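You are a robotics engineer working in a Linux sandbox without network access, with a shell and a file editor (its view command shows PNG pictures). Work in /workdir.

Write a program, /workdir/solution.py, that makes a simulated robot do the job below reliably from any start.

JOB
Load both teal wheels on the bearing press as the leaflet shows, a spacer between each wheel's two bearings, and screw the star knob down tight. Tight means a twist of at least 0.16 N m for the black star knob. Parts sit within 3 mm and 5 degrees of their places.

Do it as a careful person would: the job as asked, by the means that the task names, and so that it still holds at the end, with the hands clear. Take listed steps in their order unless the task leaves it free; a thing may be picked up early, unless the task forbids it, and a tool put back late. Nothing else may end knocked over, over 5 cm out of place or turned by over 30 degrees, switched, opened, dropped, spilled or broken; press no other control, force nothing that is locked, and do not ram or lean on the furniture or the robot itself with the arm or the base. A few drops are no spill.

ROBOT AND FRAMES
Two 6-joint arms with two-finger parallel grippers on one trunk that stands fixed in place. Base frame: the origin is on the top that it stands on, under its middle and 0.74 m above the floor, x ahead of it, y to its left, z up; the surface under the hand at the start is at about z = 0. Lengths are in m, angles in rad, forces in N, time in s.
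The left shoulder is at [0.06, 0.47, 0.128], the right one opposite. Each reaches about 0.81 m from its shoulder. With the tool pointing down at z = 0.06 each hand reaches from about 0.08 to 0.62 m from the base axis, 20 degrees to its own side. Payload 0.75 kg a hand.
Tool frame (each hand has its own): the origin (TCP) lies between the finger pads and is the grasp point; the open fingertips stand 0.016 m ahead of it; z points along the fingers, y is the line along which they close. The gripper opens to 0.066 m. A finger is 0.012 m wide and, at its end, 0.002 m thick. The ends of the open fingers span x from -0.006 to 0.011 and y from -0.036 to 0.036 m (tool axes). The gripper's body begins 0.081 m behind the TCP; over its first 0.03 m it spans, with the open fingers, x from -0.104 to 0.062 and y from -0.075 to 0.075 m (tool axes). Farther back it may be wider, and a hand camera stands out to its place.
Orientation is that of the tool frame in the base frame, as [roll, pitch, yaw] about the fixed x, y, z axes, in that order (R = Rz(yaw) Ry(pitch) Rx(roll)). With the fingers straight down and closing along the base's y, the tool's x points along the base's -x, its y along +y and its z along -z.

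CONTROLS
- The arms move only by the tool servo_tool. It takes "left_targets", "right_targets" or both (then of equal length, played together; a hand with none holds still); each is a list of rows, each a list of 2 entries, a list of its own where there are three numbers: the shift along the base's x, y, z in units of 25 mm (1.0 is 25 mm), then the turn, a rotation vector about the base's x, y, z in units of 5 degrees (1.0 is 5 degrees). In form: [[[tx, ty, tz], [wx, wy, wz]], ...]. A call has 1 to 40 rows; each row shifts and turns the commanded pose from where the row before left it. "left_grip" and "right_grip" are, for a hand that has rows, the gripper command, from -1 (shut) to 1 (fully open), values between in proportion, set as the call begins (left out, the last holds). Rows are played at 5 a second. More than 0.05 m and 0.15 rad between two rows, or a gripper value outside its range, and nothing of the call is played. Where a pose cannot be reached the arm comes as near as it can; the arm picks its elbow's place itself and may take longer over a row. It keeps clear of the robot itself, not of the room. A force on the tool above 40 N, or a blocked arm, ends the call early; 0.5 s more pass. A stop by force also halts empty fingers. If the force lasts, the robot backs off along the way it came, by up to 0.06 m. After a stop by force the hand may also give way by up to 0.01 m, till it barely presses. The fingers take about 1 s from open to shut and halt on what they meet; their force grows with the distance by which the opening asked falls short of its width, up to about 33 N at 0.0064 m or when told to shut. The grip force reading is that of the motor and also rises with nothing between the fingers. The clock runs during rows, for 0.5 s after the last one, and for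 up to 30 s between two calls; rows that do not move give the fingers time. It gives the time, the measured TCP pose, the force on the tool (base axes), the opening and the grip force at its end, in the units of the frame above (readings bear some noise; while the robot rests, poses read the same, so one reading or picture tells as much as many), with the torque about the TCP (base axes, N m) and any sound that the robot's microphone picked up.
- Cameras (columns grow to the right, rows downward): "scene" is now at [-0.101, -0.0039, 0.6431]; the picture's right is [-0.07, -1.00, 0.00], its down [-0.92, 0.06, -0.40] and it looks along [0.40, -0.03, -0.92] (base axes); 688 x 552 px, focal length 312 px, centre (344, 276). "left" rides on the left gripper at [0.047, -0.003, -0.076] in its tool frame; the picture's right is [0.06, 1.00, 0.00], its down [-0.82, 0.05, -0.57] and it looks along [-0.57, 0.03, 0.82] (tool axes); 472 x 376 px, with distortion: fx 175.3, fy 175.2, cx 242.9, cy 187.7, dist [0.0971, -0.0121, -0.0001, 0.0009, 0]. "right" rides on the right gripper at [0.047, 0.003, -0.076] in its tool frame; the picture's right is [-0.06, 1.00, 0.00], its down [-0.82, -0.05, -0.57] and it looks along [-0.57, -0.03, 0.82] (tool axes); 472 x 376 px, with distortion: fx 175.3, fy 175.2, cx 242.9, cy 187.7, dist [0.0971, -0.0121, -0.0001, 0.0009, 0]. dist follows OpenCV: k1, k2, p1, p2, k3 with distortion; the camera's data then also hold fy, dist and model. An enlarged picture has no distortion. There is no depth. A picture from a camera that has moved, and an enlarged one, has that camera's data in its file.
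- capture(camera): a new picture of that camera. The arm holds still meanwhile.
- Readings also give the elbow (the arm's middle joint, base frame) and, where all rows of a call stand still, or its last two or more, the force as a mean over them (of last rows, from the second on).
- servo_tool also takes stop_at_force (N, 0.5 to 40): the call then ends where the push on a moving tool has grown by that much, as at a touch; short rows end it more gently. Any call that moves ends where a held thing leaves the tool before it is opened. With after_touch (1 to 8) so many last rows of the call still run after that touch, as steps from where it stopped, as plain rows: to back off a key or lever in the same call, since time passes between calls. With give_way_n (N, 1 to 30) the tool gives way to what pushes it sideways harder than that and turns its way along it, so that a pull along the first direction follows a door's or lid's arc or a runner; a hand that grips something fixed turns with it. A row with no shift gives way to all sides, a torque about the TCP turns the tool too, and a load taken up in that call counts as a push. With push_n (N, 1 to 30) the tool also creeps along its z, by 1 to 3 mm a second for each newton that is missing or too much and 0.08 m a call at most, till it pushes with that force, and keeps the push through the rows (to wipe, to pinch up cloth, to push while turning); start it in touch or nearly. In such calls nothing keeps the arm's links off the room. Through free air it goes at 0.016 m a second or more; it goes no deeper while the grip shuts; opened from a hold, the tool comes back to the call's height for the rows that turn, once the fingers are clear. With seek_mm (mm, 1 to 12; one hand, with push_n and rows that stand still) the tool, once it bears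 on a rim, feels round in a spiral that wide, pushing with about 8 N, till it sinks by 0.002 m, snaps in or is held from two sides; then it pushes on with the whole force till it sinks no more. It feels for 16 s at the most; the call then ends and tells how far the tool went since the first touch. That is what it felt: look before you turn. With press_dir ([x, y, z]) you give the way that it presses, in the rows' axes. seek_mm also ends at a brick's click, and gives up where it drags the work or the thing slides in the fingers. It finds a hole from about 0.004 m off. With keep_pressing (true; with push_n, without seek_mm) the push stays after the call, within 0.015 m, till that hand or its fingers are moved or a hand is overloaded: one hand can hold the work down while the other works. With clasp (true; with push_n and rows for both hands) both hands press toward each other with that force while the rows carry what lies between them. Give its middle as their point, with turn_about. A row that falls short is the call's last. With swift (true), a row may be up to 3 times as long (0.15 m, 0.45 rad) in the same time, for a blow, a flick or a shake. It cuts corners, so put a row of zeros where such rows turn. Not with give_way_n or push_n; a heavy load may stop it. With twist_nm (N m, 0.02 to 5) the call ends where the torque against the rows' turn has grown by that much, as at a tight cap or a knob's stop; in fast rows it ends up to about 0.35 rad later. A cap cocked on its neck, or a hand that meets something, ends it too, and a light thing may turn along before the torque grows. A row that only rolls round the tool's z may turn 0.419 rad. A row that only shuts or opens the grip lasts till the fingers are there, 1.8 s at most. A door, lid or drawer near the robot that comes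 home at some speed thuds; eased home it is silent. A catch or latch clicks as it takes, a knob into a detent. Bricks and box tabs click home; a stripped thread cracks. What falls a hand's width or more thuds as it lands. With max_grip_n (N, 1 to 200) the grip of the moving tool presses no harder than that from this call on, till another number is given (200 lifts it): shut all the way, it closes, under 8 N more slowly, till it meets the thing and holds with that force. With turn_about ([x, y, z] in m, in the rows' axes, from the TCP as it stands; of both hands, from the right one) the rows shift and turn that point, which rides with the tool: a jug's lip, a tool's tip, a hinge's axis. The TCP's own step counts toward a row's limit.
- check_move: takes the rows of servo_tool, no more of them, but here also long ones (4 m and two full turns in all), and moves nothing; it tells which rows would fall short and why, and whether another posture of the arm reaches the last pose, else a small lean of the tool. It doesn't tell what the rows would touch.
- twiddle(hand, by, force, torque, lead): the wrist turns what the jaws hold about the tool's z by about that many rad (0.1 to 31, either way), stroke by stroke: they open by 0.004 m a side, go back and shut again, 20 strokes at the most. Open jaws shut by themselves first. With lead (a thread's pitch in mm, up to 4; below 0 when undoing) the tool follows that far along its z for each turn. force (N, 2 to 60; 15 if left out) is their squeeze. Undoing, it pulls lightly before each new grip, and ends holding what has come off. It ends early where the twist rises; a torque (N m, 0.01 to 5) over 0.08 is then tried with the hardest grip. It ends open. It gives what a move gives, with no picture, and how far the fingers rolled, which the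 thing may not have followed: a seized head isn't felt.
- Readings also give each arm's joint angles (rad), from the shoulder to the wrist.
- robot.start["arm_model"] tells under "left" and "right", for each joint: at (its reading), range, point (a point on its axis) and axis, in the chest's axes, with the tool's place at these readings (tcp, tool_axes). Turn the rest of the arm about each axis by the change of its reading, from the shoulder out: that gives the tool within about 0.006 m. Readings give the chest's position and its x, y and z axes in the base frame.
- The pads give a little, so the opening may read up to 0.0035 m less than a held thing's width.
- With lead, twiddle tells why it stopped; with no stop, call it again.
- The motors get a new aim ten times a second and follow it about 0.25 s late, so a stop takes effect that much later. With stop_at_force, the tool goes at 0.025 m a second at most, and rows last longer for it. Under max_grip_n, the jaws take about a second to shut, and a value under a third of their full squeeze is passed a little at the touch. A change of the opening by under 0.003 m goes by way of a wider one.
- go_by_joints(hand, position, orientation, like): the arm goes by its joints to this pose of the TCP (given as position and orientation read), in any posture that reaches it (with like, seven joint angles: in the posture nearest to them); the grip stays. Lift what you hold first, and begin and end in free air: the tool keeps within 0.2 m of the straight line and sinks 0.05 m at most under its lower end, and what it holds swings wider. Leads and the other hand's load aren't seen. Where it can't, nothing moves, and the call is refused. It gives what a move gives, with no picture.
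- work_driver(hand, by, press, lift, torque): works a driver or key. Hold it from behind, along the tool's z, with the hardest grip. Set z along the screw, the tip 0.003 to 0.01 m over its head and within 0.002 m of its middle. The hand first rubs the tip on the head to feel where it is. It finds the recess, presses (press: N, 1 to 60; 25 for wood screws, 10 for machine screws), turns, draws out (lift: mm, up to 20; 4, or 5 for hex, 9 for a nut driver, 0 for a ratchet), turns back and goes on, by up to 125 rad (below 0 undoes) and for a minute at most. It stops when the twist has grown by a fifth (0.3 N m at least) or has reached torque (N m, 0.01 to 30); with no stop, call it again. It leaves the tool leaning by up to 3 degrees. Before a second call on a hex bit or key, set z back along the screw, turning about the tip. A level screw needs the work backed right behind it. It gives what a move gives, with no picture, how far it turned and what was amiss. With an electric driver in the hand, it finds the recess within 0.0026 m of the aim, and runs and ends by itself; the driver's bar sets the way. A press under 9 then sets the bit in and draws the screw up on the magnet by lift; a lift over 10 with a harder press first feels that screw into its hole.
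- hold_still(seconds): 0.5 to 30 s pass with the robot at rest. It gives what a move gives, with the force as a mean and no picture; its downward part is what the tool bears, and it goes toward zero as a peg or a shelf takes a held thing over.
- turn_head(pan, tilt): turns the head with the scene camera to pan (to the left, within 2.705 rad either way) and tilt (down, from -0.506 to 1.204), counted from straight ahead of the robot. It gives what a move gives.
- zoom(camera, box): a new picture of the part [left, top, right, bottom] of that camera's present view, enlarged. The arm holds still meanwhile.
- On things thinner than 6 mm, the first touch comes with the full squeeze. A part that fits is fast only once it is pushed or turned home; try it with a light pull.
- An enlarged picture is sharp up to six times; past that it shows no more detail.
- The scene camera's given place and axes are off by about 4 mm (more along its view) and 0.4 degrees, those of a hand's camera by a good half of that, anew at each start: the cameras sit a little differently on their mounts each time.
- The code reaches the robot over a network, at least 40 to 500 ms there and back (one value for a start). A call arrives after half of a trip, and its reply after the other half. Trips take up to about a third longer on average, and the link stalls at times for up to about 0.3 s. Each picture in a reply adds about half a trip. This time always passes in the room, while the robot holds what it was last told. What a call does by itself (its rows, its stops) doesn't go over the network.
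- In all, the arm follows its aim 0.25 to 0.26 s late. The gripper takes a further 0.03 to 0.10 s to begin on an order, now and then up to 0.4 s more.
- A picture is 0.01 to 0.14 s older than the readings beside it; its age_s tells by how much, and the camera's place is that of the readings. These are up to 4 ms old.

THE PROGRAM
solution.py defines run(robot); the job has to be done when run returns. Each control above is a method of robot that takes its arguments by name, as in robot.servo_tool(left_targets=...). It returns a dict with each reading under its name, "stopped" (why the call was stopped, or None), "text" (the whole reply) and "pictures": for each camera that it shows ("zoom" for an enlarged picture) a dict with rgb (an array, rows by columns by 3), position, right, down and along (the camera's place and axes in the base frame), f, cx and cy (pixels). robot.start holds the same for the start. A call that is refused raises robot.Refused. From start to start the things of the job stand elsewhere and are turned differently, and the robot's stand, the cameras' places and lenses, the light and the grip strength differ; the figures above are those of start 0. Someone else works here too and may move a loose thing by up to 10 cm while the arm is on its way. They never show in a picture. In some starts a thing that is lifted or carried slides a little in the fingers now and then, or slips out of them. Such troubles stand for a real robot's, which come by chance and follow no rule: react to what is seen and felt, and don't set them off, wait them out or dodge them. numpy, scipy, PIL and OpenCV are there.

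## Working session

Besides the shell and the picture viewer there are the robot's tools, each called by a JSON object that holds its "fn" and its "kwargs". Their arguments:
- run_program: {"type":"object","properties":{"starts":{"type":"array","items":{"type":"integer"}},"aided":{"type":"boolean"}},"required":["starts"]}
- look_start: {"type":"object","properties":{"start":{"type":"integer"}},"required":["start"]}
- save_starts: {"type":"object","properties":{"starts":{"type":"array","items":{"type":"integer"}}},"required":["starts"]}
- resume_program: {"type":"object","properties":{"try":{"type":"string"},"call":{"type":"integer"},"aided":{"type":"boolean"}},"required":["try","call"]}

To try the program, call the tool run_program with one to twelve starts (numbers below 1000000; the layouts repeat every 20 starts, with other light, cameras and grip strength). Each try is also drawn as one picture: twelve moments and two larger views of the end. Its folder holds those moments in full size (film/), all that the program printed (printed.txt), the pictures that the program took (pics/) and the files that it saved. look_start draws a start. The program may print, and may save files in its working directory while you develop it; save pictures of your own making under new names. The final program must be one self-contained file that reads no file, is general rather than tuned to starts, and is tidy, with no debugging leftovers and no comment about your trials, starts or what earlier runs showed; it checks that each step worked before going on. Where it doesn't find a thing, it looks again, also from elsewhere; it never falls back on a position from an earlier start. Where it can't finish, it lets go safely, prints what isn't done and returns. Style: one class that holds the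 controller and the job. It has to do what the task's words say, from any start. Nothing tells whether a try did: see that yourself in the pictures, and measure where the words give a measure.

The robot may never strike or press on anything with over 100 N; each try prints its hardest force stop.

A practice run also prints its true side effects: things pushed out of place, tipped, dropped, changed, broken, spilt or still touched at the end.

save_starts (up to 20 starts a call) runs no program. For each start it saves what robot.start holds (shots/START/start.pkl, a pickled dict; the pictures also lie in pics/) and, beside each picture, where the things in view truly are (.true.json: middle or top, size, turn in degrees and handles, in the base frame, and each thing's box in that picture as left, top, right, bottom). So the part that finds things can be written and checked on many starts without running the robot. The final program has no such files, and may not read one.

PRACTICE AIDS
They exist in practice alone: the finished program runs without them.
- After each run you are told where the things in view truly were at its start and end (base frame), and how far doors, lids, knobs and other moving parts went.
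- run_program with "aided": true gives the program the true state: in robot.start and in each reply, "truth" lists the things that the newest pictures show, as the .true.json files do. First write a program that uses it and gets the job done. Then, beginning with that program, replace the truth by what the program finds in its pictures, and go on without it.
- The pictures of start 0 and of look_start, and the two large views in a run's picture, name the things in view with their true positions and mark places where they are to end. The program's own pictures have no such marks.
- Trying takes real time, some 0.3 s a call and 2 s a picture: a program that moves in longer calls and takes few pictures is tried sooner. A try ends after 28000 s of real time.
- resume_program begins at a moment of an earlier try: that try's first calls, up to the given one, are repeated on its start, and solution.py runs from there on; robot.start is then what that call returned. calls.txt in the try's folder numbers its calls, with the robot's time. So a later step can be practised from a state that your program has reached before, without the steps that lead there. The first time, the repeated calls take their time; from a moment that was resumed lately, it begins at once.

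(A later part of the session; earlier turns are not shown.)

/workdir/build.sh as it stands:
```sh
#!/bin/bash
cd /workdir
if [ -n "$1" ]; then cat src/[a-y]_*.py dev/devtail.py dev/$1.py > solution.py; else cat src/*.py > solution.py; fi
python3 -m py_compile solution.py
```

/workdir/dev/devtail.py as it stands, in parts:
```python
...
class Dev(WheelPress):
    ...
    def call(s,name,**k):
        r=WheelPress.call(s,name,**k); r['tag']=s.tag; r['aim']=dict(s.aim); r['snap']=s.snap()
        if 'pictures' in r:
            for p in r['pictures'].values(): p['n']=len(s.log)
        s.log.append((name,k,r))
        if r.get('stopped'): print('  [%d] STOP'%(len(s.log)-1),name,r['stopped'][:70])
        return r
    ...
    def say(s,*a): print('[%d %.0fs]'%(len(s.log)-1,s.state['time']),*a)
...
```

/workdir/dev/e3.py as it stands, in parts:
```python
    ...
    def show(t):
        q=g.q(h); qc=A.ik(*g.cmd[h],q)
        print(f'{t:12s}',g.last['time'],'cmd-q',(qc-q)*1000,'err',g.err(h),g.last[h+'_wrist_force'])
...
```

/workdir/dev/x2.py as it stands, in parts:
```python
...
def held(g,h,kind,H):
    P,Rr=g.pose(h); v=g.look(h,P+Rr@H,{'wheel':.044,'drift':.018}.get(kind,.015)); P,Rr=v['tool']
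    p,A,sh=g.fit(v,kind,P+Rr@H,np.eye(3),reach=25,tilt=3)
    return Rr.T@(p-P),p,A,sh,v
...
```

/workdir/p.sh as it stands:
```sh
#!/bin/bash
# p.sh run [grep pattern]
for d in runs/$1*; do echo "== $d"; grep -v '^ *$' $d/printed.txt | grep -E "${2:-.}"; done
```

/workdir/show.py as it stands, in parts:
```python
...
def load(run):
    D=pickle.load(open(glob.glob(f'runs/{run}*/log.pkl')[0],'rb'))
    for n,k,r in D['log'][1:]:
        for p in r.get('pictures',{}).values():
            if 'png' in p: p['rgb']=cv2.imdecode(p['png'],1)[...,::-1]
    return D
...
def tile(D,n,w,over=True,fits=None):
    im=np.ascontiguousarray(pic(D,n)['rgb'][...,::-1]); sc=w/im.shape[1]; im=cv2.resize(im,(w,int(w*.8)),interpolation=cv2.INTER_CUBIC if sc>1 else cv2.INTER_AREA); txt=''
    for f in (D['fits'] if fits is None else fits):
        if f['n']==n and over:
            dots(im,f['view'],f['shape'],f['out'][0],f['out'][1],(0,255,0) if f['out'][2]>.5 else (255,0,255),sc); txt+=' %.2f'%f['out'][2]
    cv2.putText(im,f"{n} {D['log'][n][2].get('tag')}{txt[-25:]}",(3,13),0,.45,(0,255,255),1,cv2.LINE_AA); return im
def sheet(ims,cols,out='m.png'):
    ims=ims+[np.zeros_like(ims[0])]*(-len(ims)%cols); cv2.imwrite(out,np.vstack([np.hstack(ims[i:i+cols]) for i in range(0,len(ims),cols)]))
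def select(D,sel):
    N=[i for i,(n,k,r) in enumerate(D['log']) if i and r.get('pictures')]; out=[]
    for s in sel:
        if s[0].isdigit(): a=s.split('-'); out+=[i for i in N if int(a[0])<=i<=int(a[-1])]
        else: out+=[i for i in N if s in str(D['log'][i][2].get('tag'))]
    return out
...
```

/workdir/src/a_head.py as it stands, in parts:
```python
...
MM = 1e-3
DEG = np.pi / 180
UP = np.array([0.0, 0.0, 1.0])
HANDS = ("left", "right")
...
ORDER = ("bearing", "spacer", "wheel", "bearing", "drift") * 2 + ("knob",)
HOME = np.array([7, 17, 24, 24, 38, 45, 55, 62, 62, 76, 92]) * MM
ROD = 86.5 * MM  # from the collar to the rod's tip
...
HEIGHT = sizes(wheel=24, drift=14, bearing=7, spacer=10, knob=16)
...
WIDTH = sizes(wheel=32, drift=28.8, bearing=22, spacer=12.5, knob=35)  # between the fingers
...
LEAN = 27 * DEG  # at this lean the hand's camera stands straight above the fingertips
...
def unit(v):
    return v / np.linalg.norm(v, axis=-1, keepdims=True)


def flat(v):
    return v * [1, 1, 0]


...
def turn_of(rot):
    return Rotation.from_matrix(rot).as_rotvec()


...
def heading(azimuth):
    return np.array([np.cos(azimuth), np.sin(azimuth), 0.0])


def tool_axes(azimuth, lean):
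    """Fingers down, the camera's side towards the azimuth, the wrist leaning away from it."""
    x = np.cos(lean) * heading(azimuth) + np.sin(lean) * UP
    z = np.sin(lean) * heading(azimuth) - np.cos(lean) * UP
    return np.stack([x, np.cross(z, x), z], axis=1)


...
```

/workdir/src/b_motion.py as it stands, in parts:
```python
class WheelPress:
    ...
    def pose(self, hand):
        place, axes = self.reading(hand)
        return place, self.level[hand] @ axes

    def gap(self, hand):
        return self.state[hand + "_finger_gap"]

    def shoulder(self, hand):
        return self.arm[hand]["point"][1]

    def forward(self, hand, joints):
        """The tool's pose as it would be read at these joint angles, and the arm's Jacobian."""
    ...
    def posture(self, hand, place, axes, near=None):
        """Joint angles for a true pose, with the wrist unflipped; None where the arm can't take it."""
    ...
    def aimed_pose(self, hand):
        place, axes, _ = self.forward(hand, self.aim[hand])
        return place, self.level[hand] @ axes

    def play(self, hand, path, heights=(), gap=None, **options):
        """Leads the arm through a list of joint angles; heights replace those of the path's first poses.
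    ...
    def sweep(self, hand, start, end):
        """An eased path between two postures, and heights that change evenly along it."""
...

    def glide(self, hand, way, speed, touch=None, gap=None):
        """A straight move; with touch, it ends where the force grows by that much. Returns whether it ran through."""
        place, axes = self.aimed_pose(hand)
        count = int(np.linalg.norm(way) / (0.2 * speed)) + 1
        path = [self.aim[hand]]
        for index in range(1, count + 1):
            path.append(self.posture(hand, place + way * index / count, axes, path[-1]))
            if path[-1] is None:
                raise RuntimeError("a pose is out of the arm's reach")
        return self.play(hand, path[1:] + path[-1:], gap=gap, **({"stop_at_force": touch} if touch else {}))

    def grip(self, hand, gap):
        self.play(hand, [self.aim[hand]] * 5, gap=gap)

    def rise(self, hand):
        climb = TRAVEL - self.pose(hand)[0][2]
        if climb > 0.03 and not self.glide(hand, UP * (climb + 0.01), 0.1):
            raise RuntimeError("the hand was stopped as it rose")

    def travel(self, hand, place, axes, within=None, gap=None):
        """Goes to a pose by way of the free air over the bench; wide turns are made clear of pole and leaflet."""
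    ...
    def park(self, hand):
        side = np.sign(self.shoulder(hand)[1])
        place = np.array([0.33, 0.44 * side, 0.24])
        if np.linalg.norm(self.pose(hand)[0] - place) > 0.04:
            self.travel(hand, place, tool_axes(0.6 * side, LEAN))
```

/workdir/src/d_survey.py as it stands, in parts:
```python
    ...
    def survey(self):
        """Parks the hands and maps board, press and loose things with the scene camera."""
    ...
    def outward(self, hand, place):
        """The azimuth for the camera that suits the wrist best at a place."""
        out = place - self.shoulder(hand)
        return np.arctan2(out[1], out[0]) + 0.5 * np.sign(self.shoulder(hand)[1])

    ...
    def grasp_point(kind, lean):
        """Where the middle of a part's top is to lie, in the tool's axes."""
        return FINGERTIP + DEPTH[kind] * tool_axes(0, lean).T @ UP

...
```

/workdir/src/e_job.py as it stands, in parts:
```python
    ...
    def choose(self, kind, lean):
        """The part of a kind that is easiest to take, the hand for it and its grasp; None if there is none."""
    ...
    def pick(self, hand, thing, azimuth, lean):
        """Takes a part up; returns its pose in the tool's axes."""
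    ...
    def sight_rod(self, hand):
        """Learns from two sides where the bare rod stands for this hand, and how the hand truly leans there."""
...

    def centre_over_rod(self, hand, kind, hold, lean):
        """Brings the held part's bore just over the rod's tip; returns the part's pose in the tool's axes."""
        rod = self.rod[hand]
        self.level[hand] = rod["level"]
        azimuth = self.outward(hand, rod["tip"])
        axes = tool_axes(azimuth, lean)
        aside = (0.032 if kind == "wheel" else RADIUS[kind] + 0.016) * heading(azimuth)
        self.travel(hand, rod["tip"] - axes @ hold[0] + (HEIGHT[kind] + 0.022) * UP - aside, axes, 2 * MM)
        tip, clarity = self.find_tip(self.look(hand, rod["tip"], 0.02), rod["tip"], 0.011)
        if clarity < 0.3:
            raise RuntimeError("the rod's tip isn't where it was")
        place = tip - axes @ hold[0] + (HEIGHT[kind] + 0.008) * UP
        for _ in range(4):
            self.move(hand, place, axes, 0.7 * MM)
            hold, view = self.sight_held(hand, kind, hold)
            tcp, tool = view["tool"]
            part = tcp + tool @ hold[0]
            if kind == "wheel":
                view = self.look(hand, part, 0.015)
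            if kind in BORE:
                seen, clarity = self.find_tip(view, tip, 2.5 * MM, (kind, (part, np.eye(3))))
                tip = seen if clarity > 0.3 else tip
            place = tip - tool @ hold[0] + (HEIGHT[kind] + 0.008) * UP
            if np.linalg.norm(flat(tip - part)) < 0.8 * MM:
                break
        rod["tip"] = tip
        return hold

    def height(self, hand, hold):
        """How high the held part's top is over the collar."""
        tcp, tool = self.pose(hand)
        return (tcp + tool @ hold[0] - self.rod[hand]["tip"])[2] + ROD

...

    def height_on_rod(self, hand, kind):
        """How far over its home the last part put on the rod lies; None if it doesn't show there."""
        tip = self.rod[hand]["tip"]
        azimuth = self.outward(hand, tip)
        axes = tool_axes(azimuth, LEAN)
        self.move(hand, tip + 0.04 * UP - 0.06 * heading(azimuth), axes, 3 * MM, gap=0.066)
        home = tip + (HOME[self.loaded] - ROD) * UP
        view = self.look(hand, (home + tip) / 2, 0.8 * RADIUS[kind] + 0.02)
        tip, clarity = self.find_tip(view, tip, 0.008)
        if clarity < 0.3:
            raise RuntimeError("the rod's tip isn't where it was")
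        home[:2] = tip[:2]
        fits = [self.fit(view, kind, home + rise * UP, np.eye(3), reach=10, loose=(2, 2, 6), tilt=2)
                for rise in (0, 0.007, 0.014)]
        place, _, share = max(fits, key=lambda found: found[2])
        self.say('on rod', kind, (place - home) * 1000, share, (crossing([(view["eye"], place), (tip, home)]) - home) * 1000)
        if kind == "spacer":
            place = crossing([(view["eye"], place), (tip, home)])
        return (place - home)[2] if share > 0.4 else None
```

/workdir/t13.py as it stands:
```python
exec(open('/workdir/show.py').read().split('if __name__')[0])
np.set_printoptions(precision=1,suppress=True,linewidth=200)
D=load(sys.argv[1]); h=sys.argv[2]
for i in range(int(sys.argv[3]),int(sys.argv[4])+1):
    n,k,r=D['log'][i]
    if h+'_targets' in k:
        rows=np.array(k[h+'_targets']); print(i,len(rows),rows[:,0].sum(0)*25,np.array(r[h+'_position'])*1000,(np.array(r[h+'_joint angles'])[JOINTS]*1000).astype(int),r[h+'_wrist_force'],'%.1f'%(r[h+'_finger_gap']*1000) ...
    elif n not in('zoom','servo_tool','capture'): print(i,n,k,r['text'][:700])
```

```bash
cd /workdir && python3 - <<'EOF'
e=open('/workdir/src/e_job.py').read()
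e=e.replace('''        place = tip - axes @ hold[0] + (HEIGHT[kind] + 0.008) * UP
        for _ in range(4):''','''        # Pressing on the tip bends the arm outward, so the aim lies a little inward.
        over = (HEIGHT[kind] + 0.008) * UP - 0.4 * MM * unit(flat(tip - self.shoulder(hand)))
        place = tip + over - axes @ hold[0]
        for _ in range(4):''')
e=e.replace('place = tip - tool @ hold[0] + (HEIGHT[kind] + 0.008) * UP','place = tip + over - tool @ hold[0]').replace('flat(tip - part)) < 0.8','flat(tip + over - part)) < 0.8')
e=e.replace('''        azimuth = self.outward(hand, rod["tip"])
        axes = tool_axes(azimuth, lean)
''','''        axes = tool_axes(azimuth, lean)
''').replace('def centre_over_rod(self, hand, kind, hold, lean):','def centre_over_rod(self, hand, kind, hold, azimuth, lean):')
old=e[e.index('    def height(self'):e.index('    def height_on_rod')]
new='''    def height(self, hand, hold, aimed=False):
        """How high the held part's top is over the collar, or would be if nothing were in its way."""
        tcp, tool = self.aimed_pose(hand) if aimed else self.pose(hand)
        return (tcp + tool @ hold[0] - self.rod[hand]["tip"])[2] + ROD

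    def jiggle(self, hand):
        """Presses down lightly and circles a little, to free a part that has caught on an edge."""
        place, axes = self.aimed_pose(hand)
        circle = [2 * MM * heading(a) for a in np.arange(8) * np.pi / 4]
        self.follow(hand, [place - 5 * MM * UP + aside for aside in [0] + circle + [0]], axes)

    def thread(self, hand, kind, hold):
        """Leads the held part down the rod and lets go of it just over its place."""
        hold = self.centre_over_rod(hand, kind, hold, self.outward(hand, self.rod[hand]["tip"]), LEAN)
        touching = ROD + HEIGHT[kind]
        self.glide(hand, (touching - 0.013 - self.height(hand, hold, aimed=True)) * UP, 0.012)
        self.say('entered', (touching - self.height(hand, hold)) * 1000)
        if self.height(hand, hold) > touching - 5 * MM:
            raise RuntimeError(f"the {kind} didn't go on the rod")
        into_pocket = kind == "bearing" and ORDER[self.loaded - 1] == "wheel"
        release = HOME[self.loaded] + (0.009 if into_pocket or not self.loaded else 0 if kind == "wheel" else 0.003)
        for attempt in range(3):
            if attempt:
                self.jiggle(hand)
            way = release - self.height(hand, hold, aimed=True)
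            if way < -1 * MM:
                self.glide(hand, way * UP, 0.025, touch=10)
            if self.height(hand, hold) < release + 3.5 * MM:
                break
        self.say('release at', (self.height(hand, hold) - HOME[self.loaded]) * 1000, attempt)
        self.grip(hand, WIDTH[kind] + 0.008)
        self.rise(hand)

'''
e=e.replace(old,new)
open('/workdir/src/e_job.py','w').write(e)
b=open('/workdir/src/b_motion.py').read()
old=b[b.index('    def glide('):b.index('    def grip(')]
new='''    def follow(self, hand, places, axes, **options):
        """Leads the TCP through places, one a row. Returns whether it ran through."""
        path = [self.aim[hand]]
        for place in places:
            path.append(self.posture(hand, place, axes, path[-1]))
            if path[-1] is None:
                raise RuntimeError("a pose is out of the arm's reach")
        return self.play(hand, path[1:] + path[-1:], **options)

    def glide(self, hand, way, speed, touch=None):
        """A straight move; with touch, it ends where the force grows by that much. Returns whether it ran through."""
        place, axes = self.aimed_pose(hand)
        places = np.linspace(place, place + way, int(np.linalg.norm(way) / (0.2 * speed)) + 2)[1:]
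        return self.follow(hand, places, axes, **({"stop_at_force": touch} if touch else {}))

'''
b=b.replace(old,new)
open('/workdir/src/b_motion.py','w').write(b)
EOF
cat > dev/x5.py <<'EOF'
def experiment(g):
    g.tag='survey'; g.survey()
    for h in HANDS:
        g.tag='rod'; g.sight_rod(h); g.say(h,'rod',g.rod[h]['tip']*1000,turn_of(g.level[h])/DEG); g.park(h)
    for kind in ORDER:
        lean=0 if kind=='knob' else LEAN
        h,t,az=g.choose(kind,lean); g.say('---',kind,h,t['place'])
        for o in HANDS:
            if o!=h: g.park(o)
        g.tag='pick%d'%g.loaded; hold=g.pick(h,t,az,lean); g.say('held',(hold[0]-g.grasp_point(kind,lean))*1000,(g.pose(h)[1]@hold[1])[:2,2]/DEG,g.gap(h)*1000)
        g.tag='put%d'%g.loaded
        if kind=='knob': break
        for i in range(4):
            try: g.thread(h,kind,hold); break
            except RuntimeError as e:
                g.say('TROUBLE',e)
                if i==3: raise
        g.tag='check%d'%g.loaded; g.height_on_rod(h,kind); g.loaded+=1
    out=g.rod[h]['tip']-g.shoulder(h)
    g.hold=g.centre_over_rod(h,kind,hold,np.arctan2(out[1],out[0])-.4,0); g.hand=h
    g.say('ready')
EOF
./build.sh x5
```

```text
(no output)
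```

{"fn": "run_program", "kwargs": {"starts": [0,104,106,109]}}

```text
start 0: the program ran to its end; ended at 296 s after 158 calls; force stops 0; side effects: none; picture: runs/023_start0/film.png
truly, at the start (base frame, m): bearing press middle [0.251, -0.02, 0.071], turned -90.0 degrees; blue sealed bearing middle [0.206, 0.11, 0.026], turned -90.0 degrees; bearing spacer middle [0.206, 0.23, 0.027], turned -90.0 degrees; teal stunt wheel middle [0.331, 0.19, 0.042], turned -90.0 degrees; blue sealed bearing middle [0.206, 0.17, 0.026], turned -90.0 degrees; red press drift middle [0.179, 0.271, 0.019], turned -61.0 degrees; blue sealed bearing middle [0.206, -0.15, 0.026], turned -90.0 degrees; bearing spacer middle [0.206, -0.27, 0.027], turned -90.0 degrees; teal stunt wheel middle [0.331, -0.23, 0.042], turned -90.0 degrees; blue sealed bearing middle [0.206, -0.21, 0.026], turned -90.0 degrees; red press drift middle [0.108, -0.29, 0.007], turned 45.0 degrees; black star knob middle [0.281, -0.34, 0.026], turned -90.0 degrees; wheel press kit board middle [0.311, -0.02, 0.018], turned -90.0 degrees; wheel press leaflet middle [0.582, -0.056, 0.133], turned -91.0 degrees; threadlock dropper middle [0.326, -0.56, 0.039], turned 90.0 degrees; purple stunt peg middle [0.416, -0.56, 0.025], turned 90.0 degrees
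truly, at the end (base frame, m): bearing press middle [0.251, -0.02, 0.071], turned -90.0 degrees; blue sealed bearing middle [0.206, 0.11, 0.026], turned -90.0 degrees; bearing spacer middle [0.206, 0.23, 0.027], turned -90.0 degrees; teal stunt wheel middle [0.331, 0.19, 0.042], turned -90.0 degrees; blue sealed bearing middle [0.251, -0.02, 0.063], turned -93.0 degrees; red press drift middle [0.179, 0.271, 0.019], turned -61.0 degrees; blue sealed bearing middle [0.206, -0.15, 0.026], turned -90.0 degrees; teal stunt wheel middle [0.251, -0.02, 0.054], turned 38.0 degrees; blue sealed bearing middle [0.251, -0.02, 0.046], turned -75.0 degrees; red press drift middle [0.108, -0.29, 0.007], turned 45.0 degrees; black star knob middle [0.281, -0.34, 0.026], turned -90.0 degrees; lube dropper middle [0.326, 0.51, 0.039], turned 90.0 degrees; teal stunt peg middle [0.416, 0.51, 0.025], turned 90.0 degrees; paste pot middle [0.226, 0.515, 0.021], turned -100.0 degrees; teal stunt peg middle [0.476, 0.52, 0.025], turned 90.0 degrees; grease pot middle [0.226, -0.555, 0.023], turned -100.0 degrees
42] 0.92
FAIL pick <- experiment <- run RuntimeError: the fingers didn't get down beside the drift

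start 104: the program ran to its end; ended at 173 s after 83 calls; force stops 0; side effects: none; picture: runs/023_start104/film.png
truly, at the start (base frame, m): bearing press middle [0.251, -0.02, 0.071], turned -90.0 degrees; blue sealed bearing middle [0.206, 0.11, 0.026], turned -90.0 degrees; bearing spacer middle [0.206, 0.23, 0.027], turned -90.0 degrees; teal stunt wheel middle [0.331, 0.19, 0.042], turned -90.0 degrees; blue sealed bearing middle [0.206, 0.17, 0.026], turned -90.0 degrees; red press drift middle [0.343, 0.3, 0.019], turned -92.0 degrees; blue sealed bearing middle [0.206, -0.15, 0.026], turned -90.0 degrees; bearing spacer middle [0.206, -0.27, 0.027], turned -90.0 degrees; teal stunt wheel middle [0.331, -0.23, 0.042], turned -90.0 degrees; blue sealed bearing middle [0.206, -0.21, 0.026], turned -90.0 degrees; red press drift middle [0.122, -0.329, 0.007], turned 157.0 degrees; black star knob middle [0.297, -0.348, 0.023], turned -151.0 degrees; wheel press kit board middle [0.311, -0.02, 0.018], turned -90.0 degrees; wheel press leaflet middle [0.576, -0.02, 0.133], turned -90.0 degrees
truly, at the end (base frame, m): bearing press middle [0.251, -0.02, 0.071], turned -90.0 degrees; blue sealed bearing middle [0.206, 0.11, 0.026], turned -90.0 degrees; bearing spacer middle [0.206, 0.23, 0.027], turned -90.0 degrees; teal stunt wheel middle [0.331, 0.19, 0.042], turned -90.0 degrees; blue sealed bearing middle [0.206, 0.17, 0.026], turned -90.0 degrees; red press drift middle [0.343, 0.3, 0.019], turned -92.0 degrees; blue sealed bearing middle [0.206, -0.15, 0.026], turned -90.0 degrees; bearing spacer middle [0.207, -0.271, 0.027], turned -93.0 degrees; teal stunt wheel middle [0.331, -0.23, 0.042], turned -90.0 degrees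; blue sealed bearing middle [0.251, -0.02, 0.046], turned -79.0 degrees; red press drift middle [0.122, -0.329, 0.007], turned 157.0 degrees; black star knob middle [0.297, -0.348, 0.023], turned -151.0 degrees; lube dropper middle [0.326, 0.51, 0.039], turned 90.0 degrees; teal stunt peg middle [0.416, 0.51, 0.025], turned 90.0 degrees; paste pot middle [0.226, 0.515, 0.021], turned -100.0 degrees; wheel press kit board middle [0.311, -0.02, 0.018], turned -90.0 degrees
ng left the tool; the comma
FAIL pick <- experiment <- run RuntimeError: the spacer didn't come up

start 106: the program ran to its end; ended at 297 s after 158 calls; force stops 0; side effects: none; picture: runs/023_start106/film.png
truly, at the start (base frame, m): bearing press middle [0.237, -0.016, 0.071], turned -91.0 degrees; blue sealed bearing middle [0.195, 0.115, 0.026], turned -91.0 degrees; bearing spacer middle [0.197, 0.235, 0.027], turned -91.0 degrees; teal stunt wheel middle [0.321, 0.192, 0.042], turned -91.0 degrees; blue sealed bearing middle [0.196, 0.175, 0.026], turned -91.0 degrees; red press drift middle [0.282, 0.359, 0.019], turned -142.0 degrees; blue sealed bearing middle [0.19, -0.145, 0.026], turned -91.0 degrees; bearing spacer middle [0.187, -0.265, 0.027], turned -91.0 degrees; teal stunt wheel middle [0.313, -0.228, 0.042], turned -91.0 degrees; blue sealed bearing middle [0.189, -0.205, 0.026], turned -91.0 degrees; red press drift middle [0.131, 0.0, 0.015], turned -69.0 degrees; black star knob middle [0.261, -0.337, 0.026], turned -91.0 degrees; wheel press kit board middle [0.297, -0.017, 0.018], turned -91.0 degrees; wheel press leaflet middle [0.579, -0.021, 0.133], turned -89.0 degrees
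truly, at the end (base frame, m): bearing press middle [0.237, -0.016, 0.071], turned -91.0 degrees; blue sealed bearing middle [0.195, 0.115, 0.026], turned -91.0 degrees; bearing spacer middle [0.197, 0.235, 0.027], turned -91.0 degrees; teal stunt wheel middle [0.321, 0.192, 0.042], turned -91.0 degrees; blue sealed bearing middle [0.237, -0.016, 0.068], turned -94.0 degrees; red press drift middle [0.281, 0.359, 0.019], turned -142.0 degrees; blue sealed bearing middle [0.19, -0.145, 0.026], turned -91.0 degrees; teal stunt wheel middle [0.237, -0.016, 0.054], turned -44.0 degrees; blue sealed bearing middle [0.237, -0.016, 0.046], turned -89.0 degrees; red press drift middle [0.131, 0.0, 0.015], turned -69.0 degrees; black star knob middle [0.261, -0.337, 0.026], turned -91.0 degrees; wheel press kit board middle [0.297, -0.017, 0.018], turned -91.0 degrees; lube dropper middle [0.326, 0.51, 0.039], turned 90.0 degrees; teal stunt peg middle [0.416, 0.51, 0.025], turned 90.0 degrees; paste pot middle [0.226, 0.515, 0.021], turned -100.0 degrees; teal stunt peg middle [0.476, 0.52, 0.025], turned 90.0 degrees
1.48] 0.26
FAIL sight_part <- pick <- experiment <- run RuntimeError: the drift isn't where it was

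start 109: the program ran to its end; ended at 171 s after 92 calls; force stops 0; side effects: wp spacer is still touched; picture: runs/023_start109/film.png
truly, at the start (base frame, m): bearing press middle [0.276, 0.004, 0.071], turned 112.0 degrees; blue sealed bearing middle [0.244, 0.129, 0.026], turned -89.0 degrees; bearing spacer middle [0.242, 0.249, 0.027], turned -89.0 degrees; teal stunt wheel middle [0.367, 0.211, 0.042], turned -89.0 degrees; blue sealed bearing middle [0.243, 0.189, 0.026], turned -89.0 degrees; red press drift middle [0.405, 0.087, 0.019], turned -179.0 degrees; blue sealed bearing middle [0.249, -0.131, 0.026], turned -89.0 degrees; bearing spacer middle [0.251, -0.251, 0.027], turned -89.0 degrees; teal stunt wheel middle [0.375, -0.209, 0.042], turned -89.0 degrees; blue sealed bearing middle [0.25, -0.191, 0.026], turned -89.0 degrees; red press drift middle [0.189, -0.244, 0.015], turned -87.0 degrees; black star knob middle [0.327, -0.32, 0.026], turned -89.0 degrees; wheel press kit board middle [0.351, 0.001, 0.018], turned -89.0 degrees; wheel press leaflet middle [0.626, 0.03, 0.133], turned -90.0 degrees; grease pot middle [0.276, -0.505, 0.023], turned -100.0 degrees; threadlock dropper middle [0.376, -0.51, 0.039], turned 90.0 degrees
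truly, at the end (base frame, m): bearing press middle [0.276, 0.004, 0.071], turned 112.0 degrees; blue sealed bearing middle [0.244, 0.129, 0.026], turned -89.0 degrees; bearing spacer middle [0.237, 0.253, 0.065], turned -81.0 degrees; teal stunt wheel middle [0.367, 0.211, 0.042], turned -89.0 degrees; blue sealed bearing middle [0.276, 0.004, 0.046], turned -107.0 degrees; red press drift middle [0.405, 0.087, 0.019], turned -179.0 degrees; blue sealed bearing middle [0.249, -0.131, 0.026], turned -89.0 degrees; bearing spacer middle [0.251, -0.251, 0.027], turned -89.0 degrees; teal stunt wheel middle [0.375, -0.209, 0.042], turned -89.0 degrees; blue sealed bearing middle [0.25, -0.191, 0.026], turned -89.0 degrees; red press drift middle [0.189, -0.244, 0.015], turned -87.0 degrees; black star knob middle [0.327, -0.32, 0.026], turned -89.0 degrees; threadlock dropper middle [0.376, -0.51, 0.039], turned 90.0 degrees; grease pot middle [0.276, -0.505, 0.023], turned -100.0 degrees; purple stunt peg middle [0.466, -0.51, 0.025], turned 90.0 degrees; wheel press kit board middle [0.351, 0.001, 0.018], turned -89.0 degrees
ht_held <- pick <- experiment <- run RuntimeError: the spacer isn't in the fingers as it should be
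```

```bash
cd /workdir; ./p.sh 023 'held|release|STOP|FAIL|TROUBLE|ready|examine (drift|knob)|on rod' | cut -c1-110
```

```text
== runs/023_start0
[40 79s] held [-0.49 -0.1   0.74] [-1.88 -1.6 ] 20.9
[56 107s] release at 10.230654311652799 0
[60 114s] on rod bearing [-0.41 -0.14  0.34] 0.7976190476190477 [-0.07  0.07 -1.16]
[72 134s] held [ 0.71 -0.03  0.35] [ 0.04 -0.  ] 11.5
[80 150s] release at 3.507638128925086 0
[84 157s] on rod spacer [-2.32 -1.91  9.61] 0.7125 [-0.11  0.11 -1.21]
[97 180s] held [-1.54  0.08 -1.25] [-0.01  3.21] 31.6
[123 224s] release at -1.8669462847457838 1
[127 232s] on rod wheel [-0.07  0.38 -1.37] 0.9583333333333334 [-0.11  0.11 -0.61]
[137 253s] held [ 2.82 -0.05 -0.1 ] [0.78 2.11] 20.7
[146 270s] release at 11.805367584738123 0
[150 277s] on rod bearing [-0.03  0.49  0.32] 0.7976190476190477 [ 0.12  0.13 -0.95]
[154 289s]   examine drift [  99.19 -283.7    16.33] tilt [0.9  0.42] 0.92
FAIL pick <- experiment <- run RuntimeError: the fingers didn't get down beside the drift
== runs/023_start104
[41 89s] held [-0.66  0.03  0.89] [-0.93  0.38] 20.9
[66 140s] release at 8.596207927875403 0
[70 147s] on rod bearing [-0.98 -0.03  0.38] 0.7976190476190477 [-0.17  0.23 -2.78]
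  [83] STOP servo_tool stopped in row 4 (right hand): the held thing left the tool; the comma
FAIL pick <- experiment <- run RuntimeError: the spacer didn't come up
== runs/023_start106
[44 89s] held [ 2.77 -0.01  1.46] [1.65 0.52] 20.7
[55 111s] release at 12.0829017392522 0
[59 118s] on rod bearing [ 0.27 -0.5   0.04] 0.8214285714285714 [ 0.17 -0.22 -0.3 ]
[70 135s] held [ 2.1  -0.05  1.03] [0.02 0.04] 12.0
[79 153s] release at 5.553940779408448 0
[83 159s] on rod spacer [-1.86 -1.84  8.59] 0.6875 [ 0.1  -0.13 -0.93]
[97 183s] held [-0.6  -0.1   0.15] [-0.86  2.09] 31.099999999999998
[120 219s] release at -2.4572696283330293 1
[124 225s] on rod wheel [ 0.17 -0.21 -2.88] 0.96875 [ 0.08 -0.11 -2.84]
[137 249s] held [ 0.29 -0.03  0.81] [-1.47  1.02] 20.9
[148 271s] release at 10.164866670049086 0
[152 277s] on rod bearing [-0.39  0.02  5.28] 0.7976190476190477 [-0.09 -0.09  4.3 ]
[158 297s]   examine drift [134.03  -3.95  22.76] tilt [17.81 11.48] 0.26
FAIL sight_part <- pick <- experiment <- run RuntimeError: the drift isn't where it was
== runs/023_start109
[45 90s] held [0.92 0.   1.05] [2.48 0.44] 20.8
[55 109s] TROUBLE the bearing didn't go on the rod
[67 128s] TROUBLE the bearing didn't go on the rod
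[77 146s] release at 10.121463534190987 0
[81 152s] on rod bearing [-2.1   1.    3.37] 0.8214285714285714 [-0.22 -0.24 -5.61]
FAIL sight_held <- pick <- experiment <- run RuntimeError: the spacer isn't in the fingers as it should be
```

```bash
cd /workdir && python3 t13.py 023_start0 right 152 158; python3 t13.py 023_start104 right 72 83; python3 t13.py 023_start109 left 50 77; python3 t13.py 023_start109 left 82 92; ./p.sh 023_start109 'tip|enter' | tail -12;  python3 - <<'EOF'
exec(open('/workdir/show.py').read().split('if __name__')[0])
ims=[]
for r,sel in(('0',['pick4']),('104',['pick1']),('106',['check3','pick4']),('109',['put0','pick1'])):
    A=load('023_start'+r); ims+=[tile(A,n,300) for n in select(A,sel)]
    if r=='0': print(A['log'][158][2]['text'].splitlines()[-2:])
sheet(ims,5)
EOF
```

```text
152 14 [-270.8  149.3  -53.5] [  55.5 -290.8  199.9] [ 2073  -545  2239  -428  1630 -1058] [-1.2, 3.6, 0.5] 65.9 
153 10 [  -1.8   -0.7 -105.1] [  54.8 -293.4   94.9] [2082 -389 2506 -442 1283 -888] [1.1, -0.2, 1.8] 65.9 
155 9 [ 35.1   9.6 -50.8] [  89.4 -282.1   46.4] [1880 -272 2608 -529 1004 -935] [0.3, -0.3, 3.3] 41.0 
156 7 [ 0.5 -1.7 -2.3] [  90.3 -284.7   44. ] [1881 -269 2616 -534 1000 -929] [-0.5, 0.5, 4.6] 41.0 
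158 7 [ -0.    0.  -23.5] [  90.2 -285.4   33.3] [1883 -234 2635 -553  953 -899] [-0.6, 0.4, 3.6] 41.0 
72 9 [ -0.3   0.9 -96.1] [ 153.8 -299.5  107.9] [ 1464  -742  2672  -478   953 -1880] [0.3, 0.9, 1.8] 66.2 
74 9 [ 41.1  31.2 -48.5] [ 194.8 -267.    58. ] [ 1243  -415  2686  -616   567 -1845] [-0.3, 1.3, 3.4] 24.6 
75 7 [ 0.1 -1.3  1.4] [ 194.3 -269.5   59.7] [ 1229  -433  2688  -583   571 -1890] [-0.7, -0.1, 3.4] 24.6 
76 7 [ 0.4  0.7 -0.2] [ 195.4 -268.2   59.5] [ 1227  -424  2683  -588   571 -1885] [-0.4, 0.4, 3.5] 24.6 
78 8 [-4.1  1.7  7.3] [ 191.3 -265.5   66.7] [ 1253  -443  2663  -557   614 -1902] [-0.4, 0.1, 2.1] 24.6 
79 7 [-0.1 -0.6  0.1] [ 190.8 -266.7   66.4] [ 1255  -449  2669  -565   613 -1888] [0.7, -0.7, 4.6] 24.6 
81 7 [ -0.    0.  -22.1] [ 191.  -266.7   45.3] [ 1255  -374  2709  -668   520 -1766] [0.7, 0.7, 4.7] 24.6 
82 5 [0. 0. 0.] [ 190.2 -266.4   44.9] [ 1255  -374  2709  -661   518 -1782] [-0.3, 1.2, 0.5] 11.4 
83 8 [-0.  0. 50.] [ 188.5 -267.8   53.9] [ 1260  -408  2688  -592   572 -1857] [-1.3, 1.5, 3.5] 0.0 stopped in row 4 (righ
50 8 [ 20.3 -16.9 -12.6] [253.4   0.7 150.1] [ 1281   243  1607  -346   855 -2349] [0.0, 1.0, 1.6] 20.8 
51 8 [-0.1 -0.7  0.9] [252.4  -0.1 150.9] [ 1281   241  1607  -337   852 -2358] [-0.4, -1.5, 3.4] 20.8 
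52 8 [ 0.5 -0.2  0.4] [253.3  -1.1 149.2] [ 1279   251  1595  -335   862 -2360] [-1.2, 4.0, 0.0] 20.8 
53 8 [-0.1  0.4  1.5] [253.5  -0.3 152.7] [ 1279   239  1606  -342   852 -2349] [0.4, -0.7, 4.1] 20.8 
55 11 [  0.    0.  -21.8] [254.2  -1.4 141.5] [ 1283   250  1634  -368   808 -2320] [-2.8, 3.4, 14.9] 20.8 
56 4 [-0.   0.  58.5] [251.   -1.3 172.1] [ 1288   246  1517  -319   972 -2384] [0.4, -0.4, -5.5] 20.8 
57 3 [-19.2  17.7  21.5] [234.2  14.2 201.9] [ 1314   138  1581  -328   972 -2356] [3.1, -10.0, 1.5] 20.8 
58 8 [ -2.4  -1.  -44.9] [231.3  16.1 166.5] [ 1321   161  1665  -354   888 -2313] [-0.4, -1.6, 3.7] 20.8 
60 8 [ 21.5 -16.8 -14.5] [252.8   0.4 151.1] [ 1281   241  1607  -340   855 -2351] [-0.2, -0.3, 3.8] 20.8 
61 8 [ 0.1 -0.6  0.3] [253.9  -0.5 151.7] [ 1279   241  1604  -340   853 -2360] [1.1, -2.4, 3.1] 20.8 
62 8 [-0.5 -0.1 -0. ] [253.8  -0.9 152.1] [ 1279   244  1595  -335   862 -2360] [0.6, -0.5, 2.4] 20.8 
63 8 [-0.5  0.2 -0.3] [252.7  -1.7 151. ] [ 1281   246  1599  -340   857 -2353] [0.5, -1.5, 3.6] 20.8 
65 8 [0.1 1.  1.4] [252.6  -0.  152.8] [ 1281   241  1600  -342   862 -2356] [0.0, -1.3, 3.6] 20.8 
67 10 [  0.    0.  -21.6] [254.1  -1.2 140.5] [ 1281   250  1634  -363   806 -2332] [0.0, 0.5, 10.4] 20.8 
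68 4 [-0.   0.  59.5] [252.5   1.8 171.6] [ 1281   237  1529  -312   965 -2403] [0.6, -1.8, -4.6] 20.8 
69 3 [-18.9  17.6  19.8] [235.5  15.2 200.1] [ 1311   138  1587  -326   969 -2358] [3.3, -10.1, 2.0] 20.8 
70 8 [ -2.4  -1.  -44.9] [231.7  16.8 166.3] [ 1319   157  1670  -354   883 -2316] [0.6, -1.1, 3.9] 20.8 
72 8 [ 21.6 -17.3 -14.4] [253.8   0.1 151.1] [ 1278   244  1600  -337   860 -2360] [-0.1, -0.7, 2.8] 20.8 
73 8 [-0.4 -0.4  0.3] [252.8  -1.3 151.1] [ 1283   246  1599  -344   857 -2353] [0.4, -0.6, 2.9] 20.8 
74 8 [0.2 0.4 0.3] [253.7  -0.7 152.5] [ 1281   244  1595  -340   864 -2351] [0.7, -1.7, 3.6] 20.8 
76 10 [  0.   0. -21.] [254.   -0.7 134.2] [ 1281   258  1642  -365   799 -2320] [1.7, -3.7, 4.5] 20.8 
77 14 [  0.    0.  -64.5] [253.   -0.7  67.7] [ 1283   349  1744  -454   627 -2203] [0.5, -1.3, 3.7] 20.8 
82 10 [-29.9 240.4  31.4] [181.6 269.1 200.9] [ 1309  -698  2340  -372  1126 -2122] [1.6, -5.0, 1.7] 65.7 
83 10 [ -0.6  -0.7 -97.8] [183.7 268.7 106.4] [ 1300  -567  2588  -469   810 -1955] [0.1, 0.1, 3.5] 65.7 
85 9 [ 35.8 -29.2 -47. ] [218.7 239.7  58.6] [ 1169  -284  2578  -602   520 -1883] [0.3, -1.6, 3.3] 24.4 
87 8 [-1.8  0.9  9.8] [217.3 240.2  69.6] [ 1175  -321  2559  -552   571 -1934] [0.9, -1.6, 3.4] 24.4 
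89 8 [  0.   -0.  -25.4] [216.5 240.7  44. ] [ 1176  -243  2606  -679   469 -1792] [-0.4, -0.8, 3.8] 24.4 
90 5 [0. 0. 0.] [216.4 240.9  43.7] [ 1176  -243  2606  -679   469 -1792] [-0.2, 0.0, 4.8] 11.7 
91 8 [-0. -0. 50.] [214.1 244.8  84.3] [ 1180  -370  2531  -480   661 -2025] [-0.6, -0.9, -5.5] 11.6 
[30 61s]   tip [1.7 1.3] 0.61
[49 96s]   tip [-0.7  0.2] 0.77
[54 106s]   tip [-0.4  0.4] 0.64 off part [  0.4   -0.58 -16.09]
[55 109s] entered 1.8617603924549753
[59 113s]   tip [ 0.2 -0.5] 0.76
[64 123s]   tip [-0.1  0.3] 0.40 off part [  1.08   0.74 -13.04]
[66 125s]   tip [-0.5  0.4] 0.38 off part [  0.89  -0.52 -15.36]
[67 128s] entered 3.542133162031502
[71 133s]   tip [ 0.8 -0.7] 0.78
[75 140s]   tip [-0.4  0.4] 0.80 off part [  0.28  -0.42 -15.34]
[76 143s] entered 9.835522689749437
[81 152s]   tip [ 0.  -0.4] 0.78
['chest axes: [[1.0, 0.0, 0.0], [0.0, 1.0, 0.0], [0.0, 0.0, 1.0]]', 'head pan, tilt: [-0.066, 1.162]']
```

View /workdir/m.png

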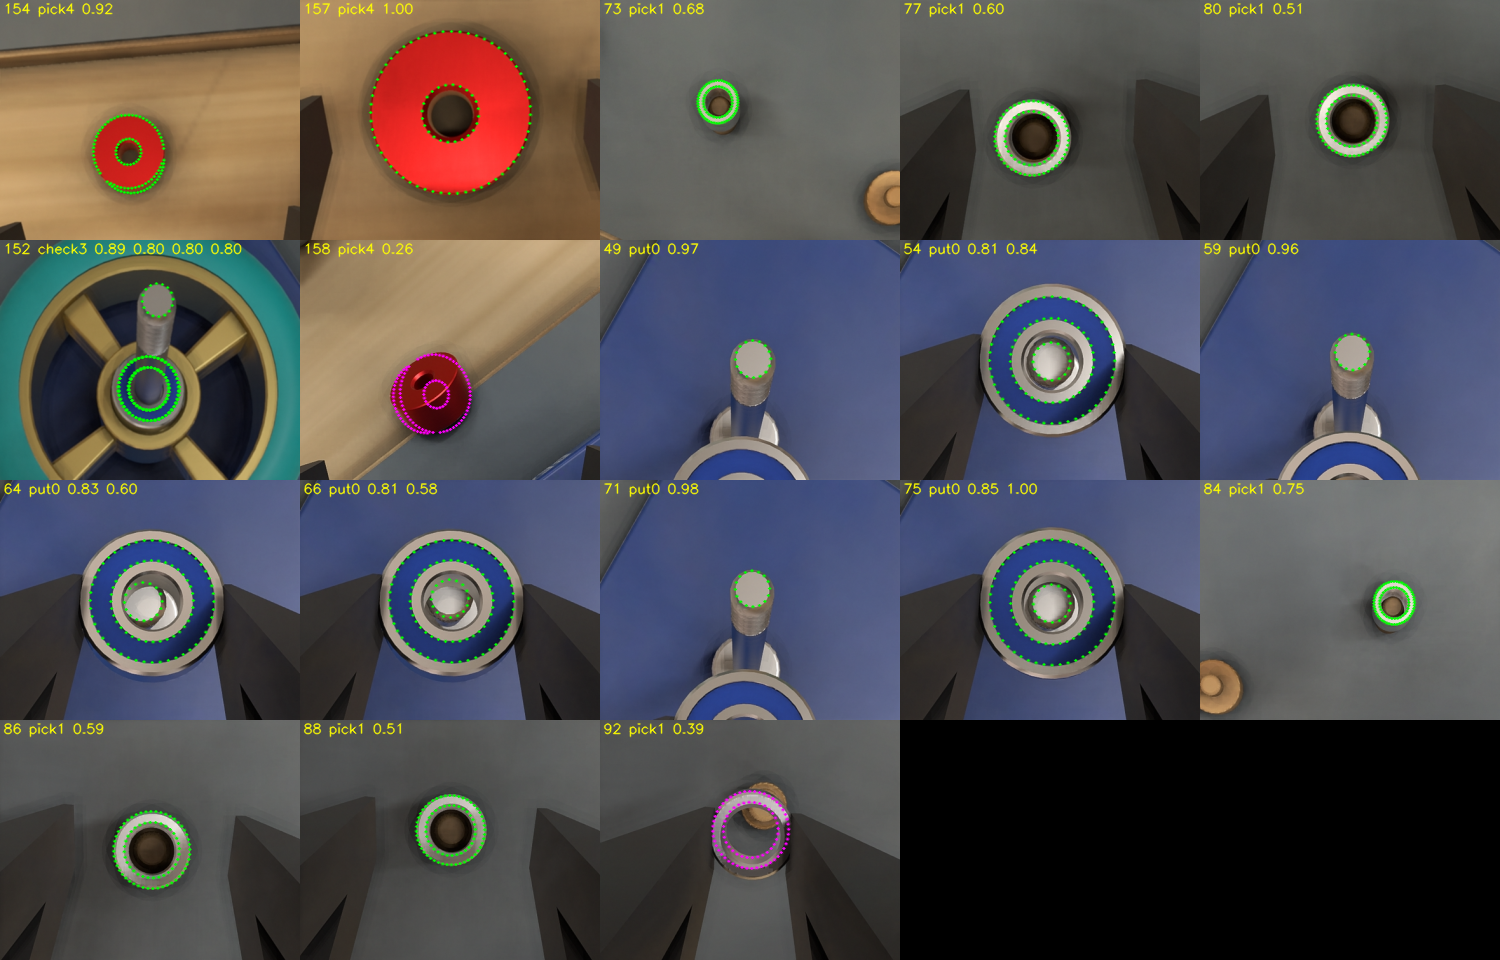

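```bash
cd /workdir && cat > t14.py <<'EOF'
exec(open('/workdir/show.py').read().split('if __name__')[0])
import re
np.set_printoptions(precision=1,suppress=True,linewidth=200,sign=' ')
for d in sorted(sum([glob.glob('runs/%s*'%a) for a in sys.argv[1:]],[])):
    D=pickle.load(open(d+'/log.pkl','rb')); P=open(d+'/printed.txt').read(); print(d)
    for m in re.finditer(r'\[(\d+) \d+s\] entered ([-\d.]+)',P):
        n=int(m[1]); F=[f for f in D['fits'] if f['n']<n]; held=[f for f in F if f['k']!='tip'][-1]; tip=[f for f in F if f['k']=='tip'][-1]
        h='left' if 'left_targets' in D['log'][n][1] else 'right'; tcp,T=held['view']['tool']; az=np.arctan2(T[0,1],-T[1,1]); E=np.array([heading(az),heading(az+np.pi/2)])
        mv=np.array(D['log'][n][2][h+'_position'])-tcp; A=held['out'][1]; nom=T@tool_axes(0,LEAN).T@UP
        print('  ',n,h[0],held['shape'][:4],'off',E@(held['out'][0]-tip['out'][0])*1000,'moved',E@mv*1000,'tilt',E@A[:,2]/DEG,'tool',E@nom/DEG,'entered %.1f'%float(m[2]),'F',D['log'][n][2][h+'_wrist_force'])
EOF
python3 t14.py 023; for r in 020 023; do ./p.sh $r ' rod \[|examine (bearing|wheel)|--- (bear|wheel)' | cut -c1-75 | awk '{$1="";$2="";print}' | tr '\n' ';' | sed 's/tilt//g; s/examine//g; s/--- [a-z]* //g; s/  */ /g'; echo; done
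```

```text
runs/023_start0
   55 r bear off [-0.4 -1.1] moved [ 0.1  2. ] tilt [-7.9 -1.7] tool [-0.1 -0. ] entered 11.8 F [0.6, 1.4, 2.8]
   79 r spac off [-0.3 -0. ] moved [ 0.9  2.2] tilt [-0.7 -0.9] tool [ 0.1  0.1] entered 12.0 F [1.2, 3.4, 4.3]
   121 r whee off [ 0.5 -0.4] moved [-0.5  1.3] tilt [-2.3 -0.1] tool [-0.  0.] entered 13.3 F [0.4, -0.5, 2.2]
   145 l bear off [-0.5  0.1] moved [ 0.6  0.7] tilt [-1.8  4. ] tool [-0.2  0. ] entered 11.1 F [1.0, -2.1, 4.5]
runs/023_start104
   65 r bear off [-1.3  0.6] moved [ 1.1 -0.7] tilt [-7.3  0.8] tool [ 0.   0.1] entered 12.6 F [1.0, 1.1, 3.1]
runs/023_start106
   54 r bear off [-1.2 -2.2] moved [ 1.1  1.9] tilt [ 1.1 -1.1] tool [ 0.  0.] entered 7.1 F [-0.6, -0.6, 10.7]
   78 r spac off [-0.9 -2.2] moved [ 1.4  1.7] tilt [-0.7 -1. ] tool [-0. -0.] entered 10.8 F [1.2, 3.8, 4.4]
   118 r whee off [-1.2 -0.5] moved [ 0.5  0.5] tilt [-2.2  0.5] tool [ 0.1  0.1] entered 12.5 F [1.0, 0.4, 1.8]
   147 l bear off [-0.6 -0.4] moved [ 0.8  0.7] tilt [-4.7  1.2] tool [ 0.2  0.1] entered 11.2 F [1.4, -1.5, 4.7]
runs/023_start109
   55 l bear off [-0.7  0.2] moved [ 2.2 -0.2] tilt [ 2.3  2.4] tool [-0.   0.4] entered 1.9 F [-2.8, 3.4, 14.9]
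   67 l bear off [-1.  -0.2] moved [ 2.8  0.3] tilt [12.6 -0.2] tool [ 0.2 -0. ] entered 3.5 F [0.0, 0.5, 10.4]
   76 l bear off [-0.5  0.2] moved [ 1.1  0.4] tilt [ 5.2  1.6] tool [ 0.3  0. ] entered 9.8 F [1.7, -3.7, 4.5]
 ; left rod [255.17 -10.4 129.29] [-1.21 -1.89 0. ]; right rod [247.42 -16.3 132.39] [-0.78 1.04 -0. ]; right [ 0.21 -0.22 0.03]; bearing [ 198.84 -204.46 31.42] [ 0.96 -0.08] 1.0; right [ 0.34 -0.23 0.05]; wheel [ 329.59 -223.95 54.38] [-0.07 -0.14] 0.95; left [0.21 0.17 0.03]; bearing [211.46 181.1 29.17] [-0.22 -0.66] 1.00; ; left rod [242.68 -27.96 135.2 ] [ 2.95 0.5 -0. ]; right rod [245.69 -17.57 125.69] [-1.25 -0.43 0. ]; right [ 0.21 -0.21 0.03]; bearing [ 197.79 -208.97 27.71] [0.58 0.51] 1.00; right [ 0.33 -0.23 0.05]; wheel [ 326.03 -225.6 50.16] [-0.05 -0.98] 0.97; left [0.21 0.17 0.03]; bearing [192.52 160.45 33.86] [ 1.19 -0.07] 1.00; right [ 0.21 -0.15 0.03]; bearing [ 199.17 -149.7 27.86] [0.06 0.9 ] 1.0; left [0.33 0.19 0.05]; wheel [327.71 180.64 55.52] [-1.31 -0.1 ] 1.00; left [0.21 0.11 0.03]; bearing [192.19 100.53 34.56] [1.67 0.46] 1.00;
 ; left rod [255.33 -10.47 129.19] [-1.27 -1.92 0. ]; right rod [247.36 -16.13 132.78] [-0.75 1.04 -0. ]; right [ 0.21 -0.22 0.03]; bearing [ 198.71 -204.65 31.3 ] [ 0.92 -0.14] 1.0; right [ 0.34 -0.23 0.05]; wheel [ 329.7 -224. 54.47] [-0.05 -0.12] 0.98; left [0.21 0.17 0.03]; bearing [211.17 180.81 29.23] [ 0.17 -0.7 ] 1.00; ; left rod [255.06 -17.41 130.87] [-2.23 1.93 -0. ]; right rod [246.63 -13.12 131.32] [-3.02 0.56 0. ]; right [ 0.2 -0.22 0.03]; bearing [ 199.34 -203.78 31.62] [ 1.06 -0.37] 1.0; ; left rod [235.78 -15.37 128.24] [ 0.11 -0.15 0. ]; right rod [239.6 -24.7 129.17] [ 0.38 -2.47 -0. ]; right [ 0.19 -0.2 0.03]; bearing [ 194.37 -216.99 29.79] [-0.52 0.39] 1.0; right [ 0.32 -0.22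 0.05]; wheel [ 310.67 -235.42 54.19] [-0.86 -0.72] 0.98; left [0.2 0.19 0.03]; bearing [193.88 176.61 29.05] [ 0.56 -0.1 ] 1.00; ; left rod [262.4 -7.69 129.72] [ 4.21 0.67 -0. ]; right rod [277.33 -1.3 126.31] [ 1.1 -1.22 0. ]; left [0.24 0.19 0.03]; bearing [224.01 177.13 32.31] [ 1.47 -0.3 ] 1.00;
```

```bash
cd /workdir && cat > dev/x7.py <<'EOF'
def experiment(g):
    for h in HANDS: g.park(h)
    for h,p in(('right',np.array([.100,-.285,.016])),('left',np.array([.108,0,.014]))):
        g.travel(h,np.r_[p[:2]+[.03,0],.19],tool_axes(g.outward(h,p),LEAN),gap=.041)
        for d in range(-150,181,30):
            az=g.outward(h,p)+d*DEG; R=tool_axes(az,LEAN); tcp=p-R@g.grasp_point('drift',LEAN)
            J=g.posture(h,tcp,R); Ju=g.posture(h,np.r_[tcp[:2],.19],R)
            if J is None or Ju is None: print(h,d,None); continue
            path=g.sweep(h,g.aim[h],Ju)[0][::2][-30:]+[Ju,J]; rows=[]; a,A,_=g.forward(h,g.aim[h])
            for j in path:
                b,B,_=g.forward(h,j); rows.append([((b-a)/.025).tolist(),(turn_of(B@A.T)/5/DEG).tolist()]); a,A=b,B
            r=g.call('check_move',**{h+'_targets':rows})
            print(h,d,len(rows),J,{k:v for k,v in r.items() if k not in('snap','aim','tag','text','pictures') and not k.startswith(('left_','right_','chest','head'))},r['text'][-330:])
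        g.park(h)
EOF
./build.sh x7
```

```text
(no output)
```

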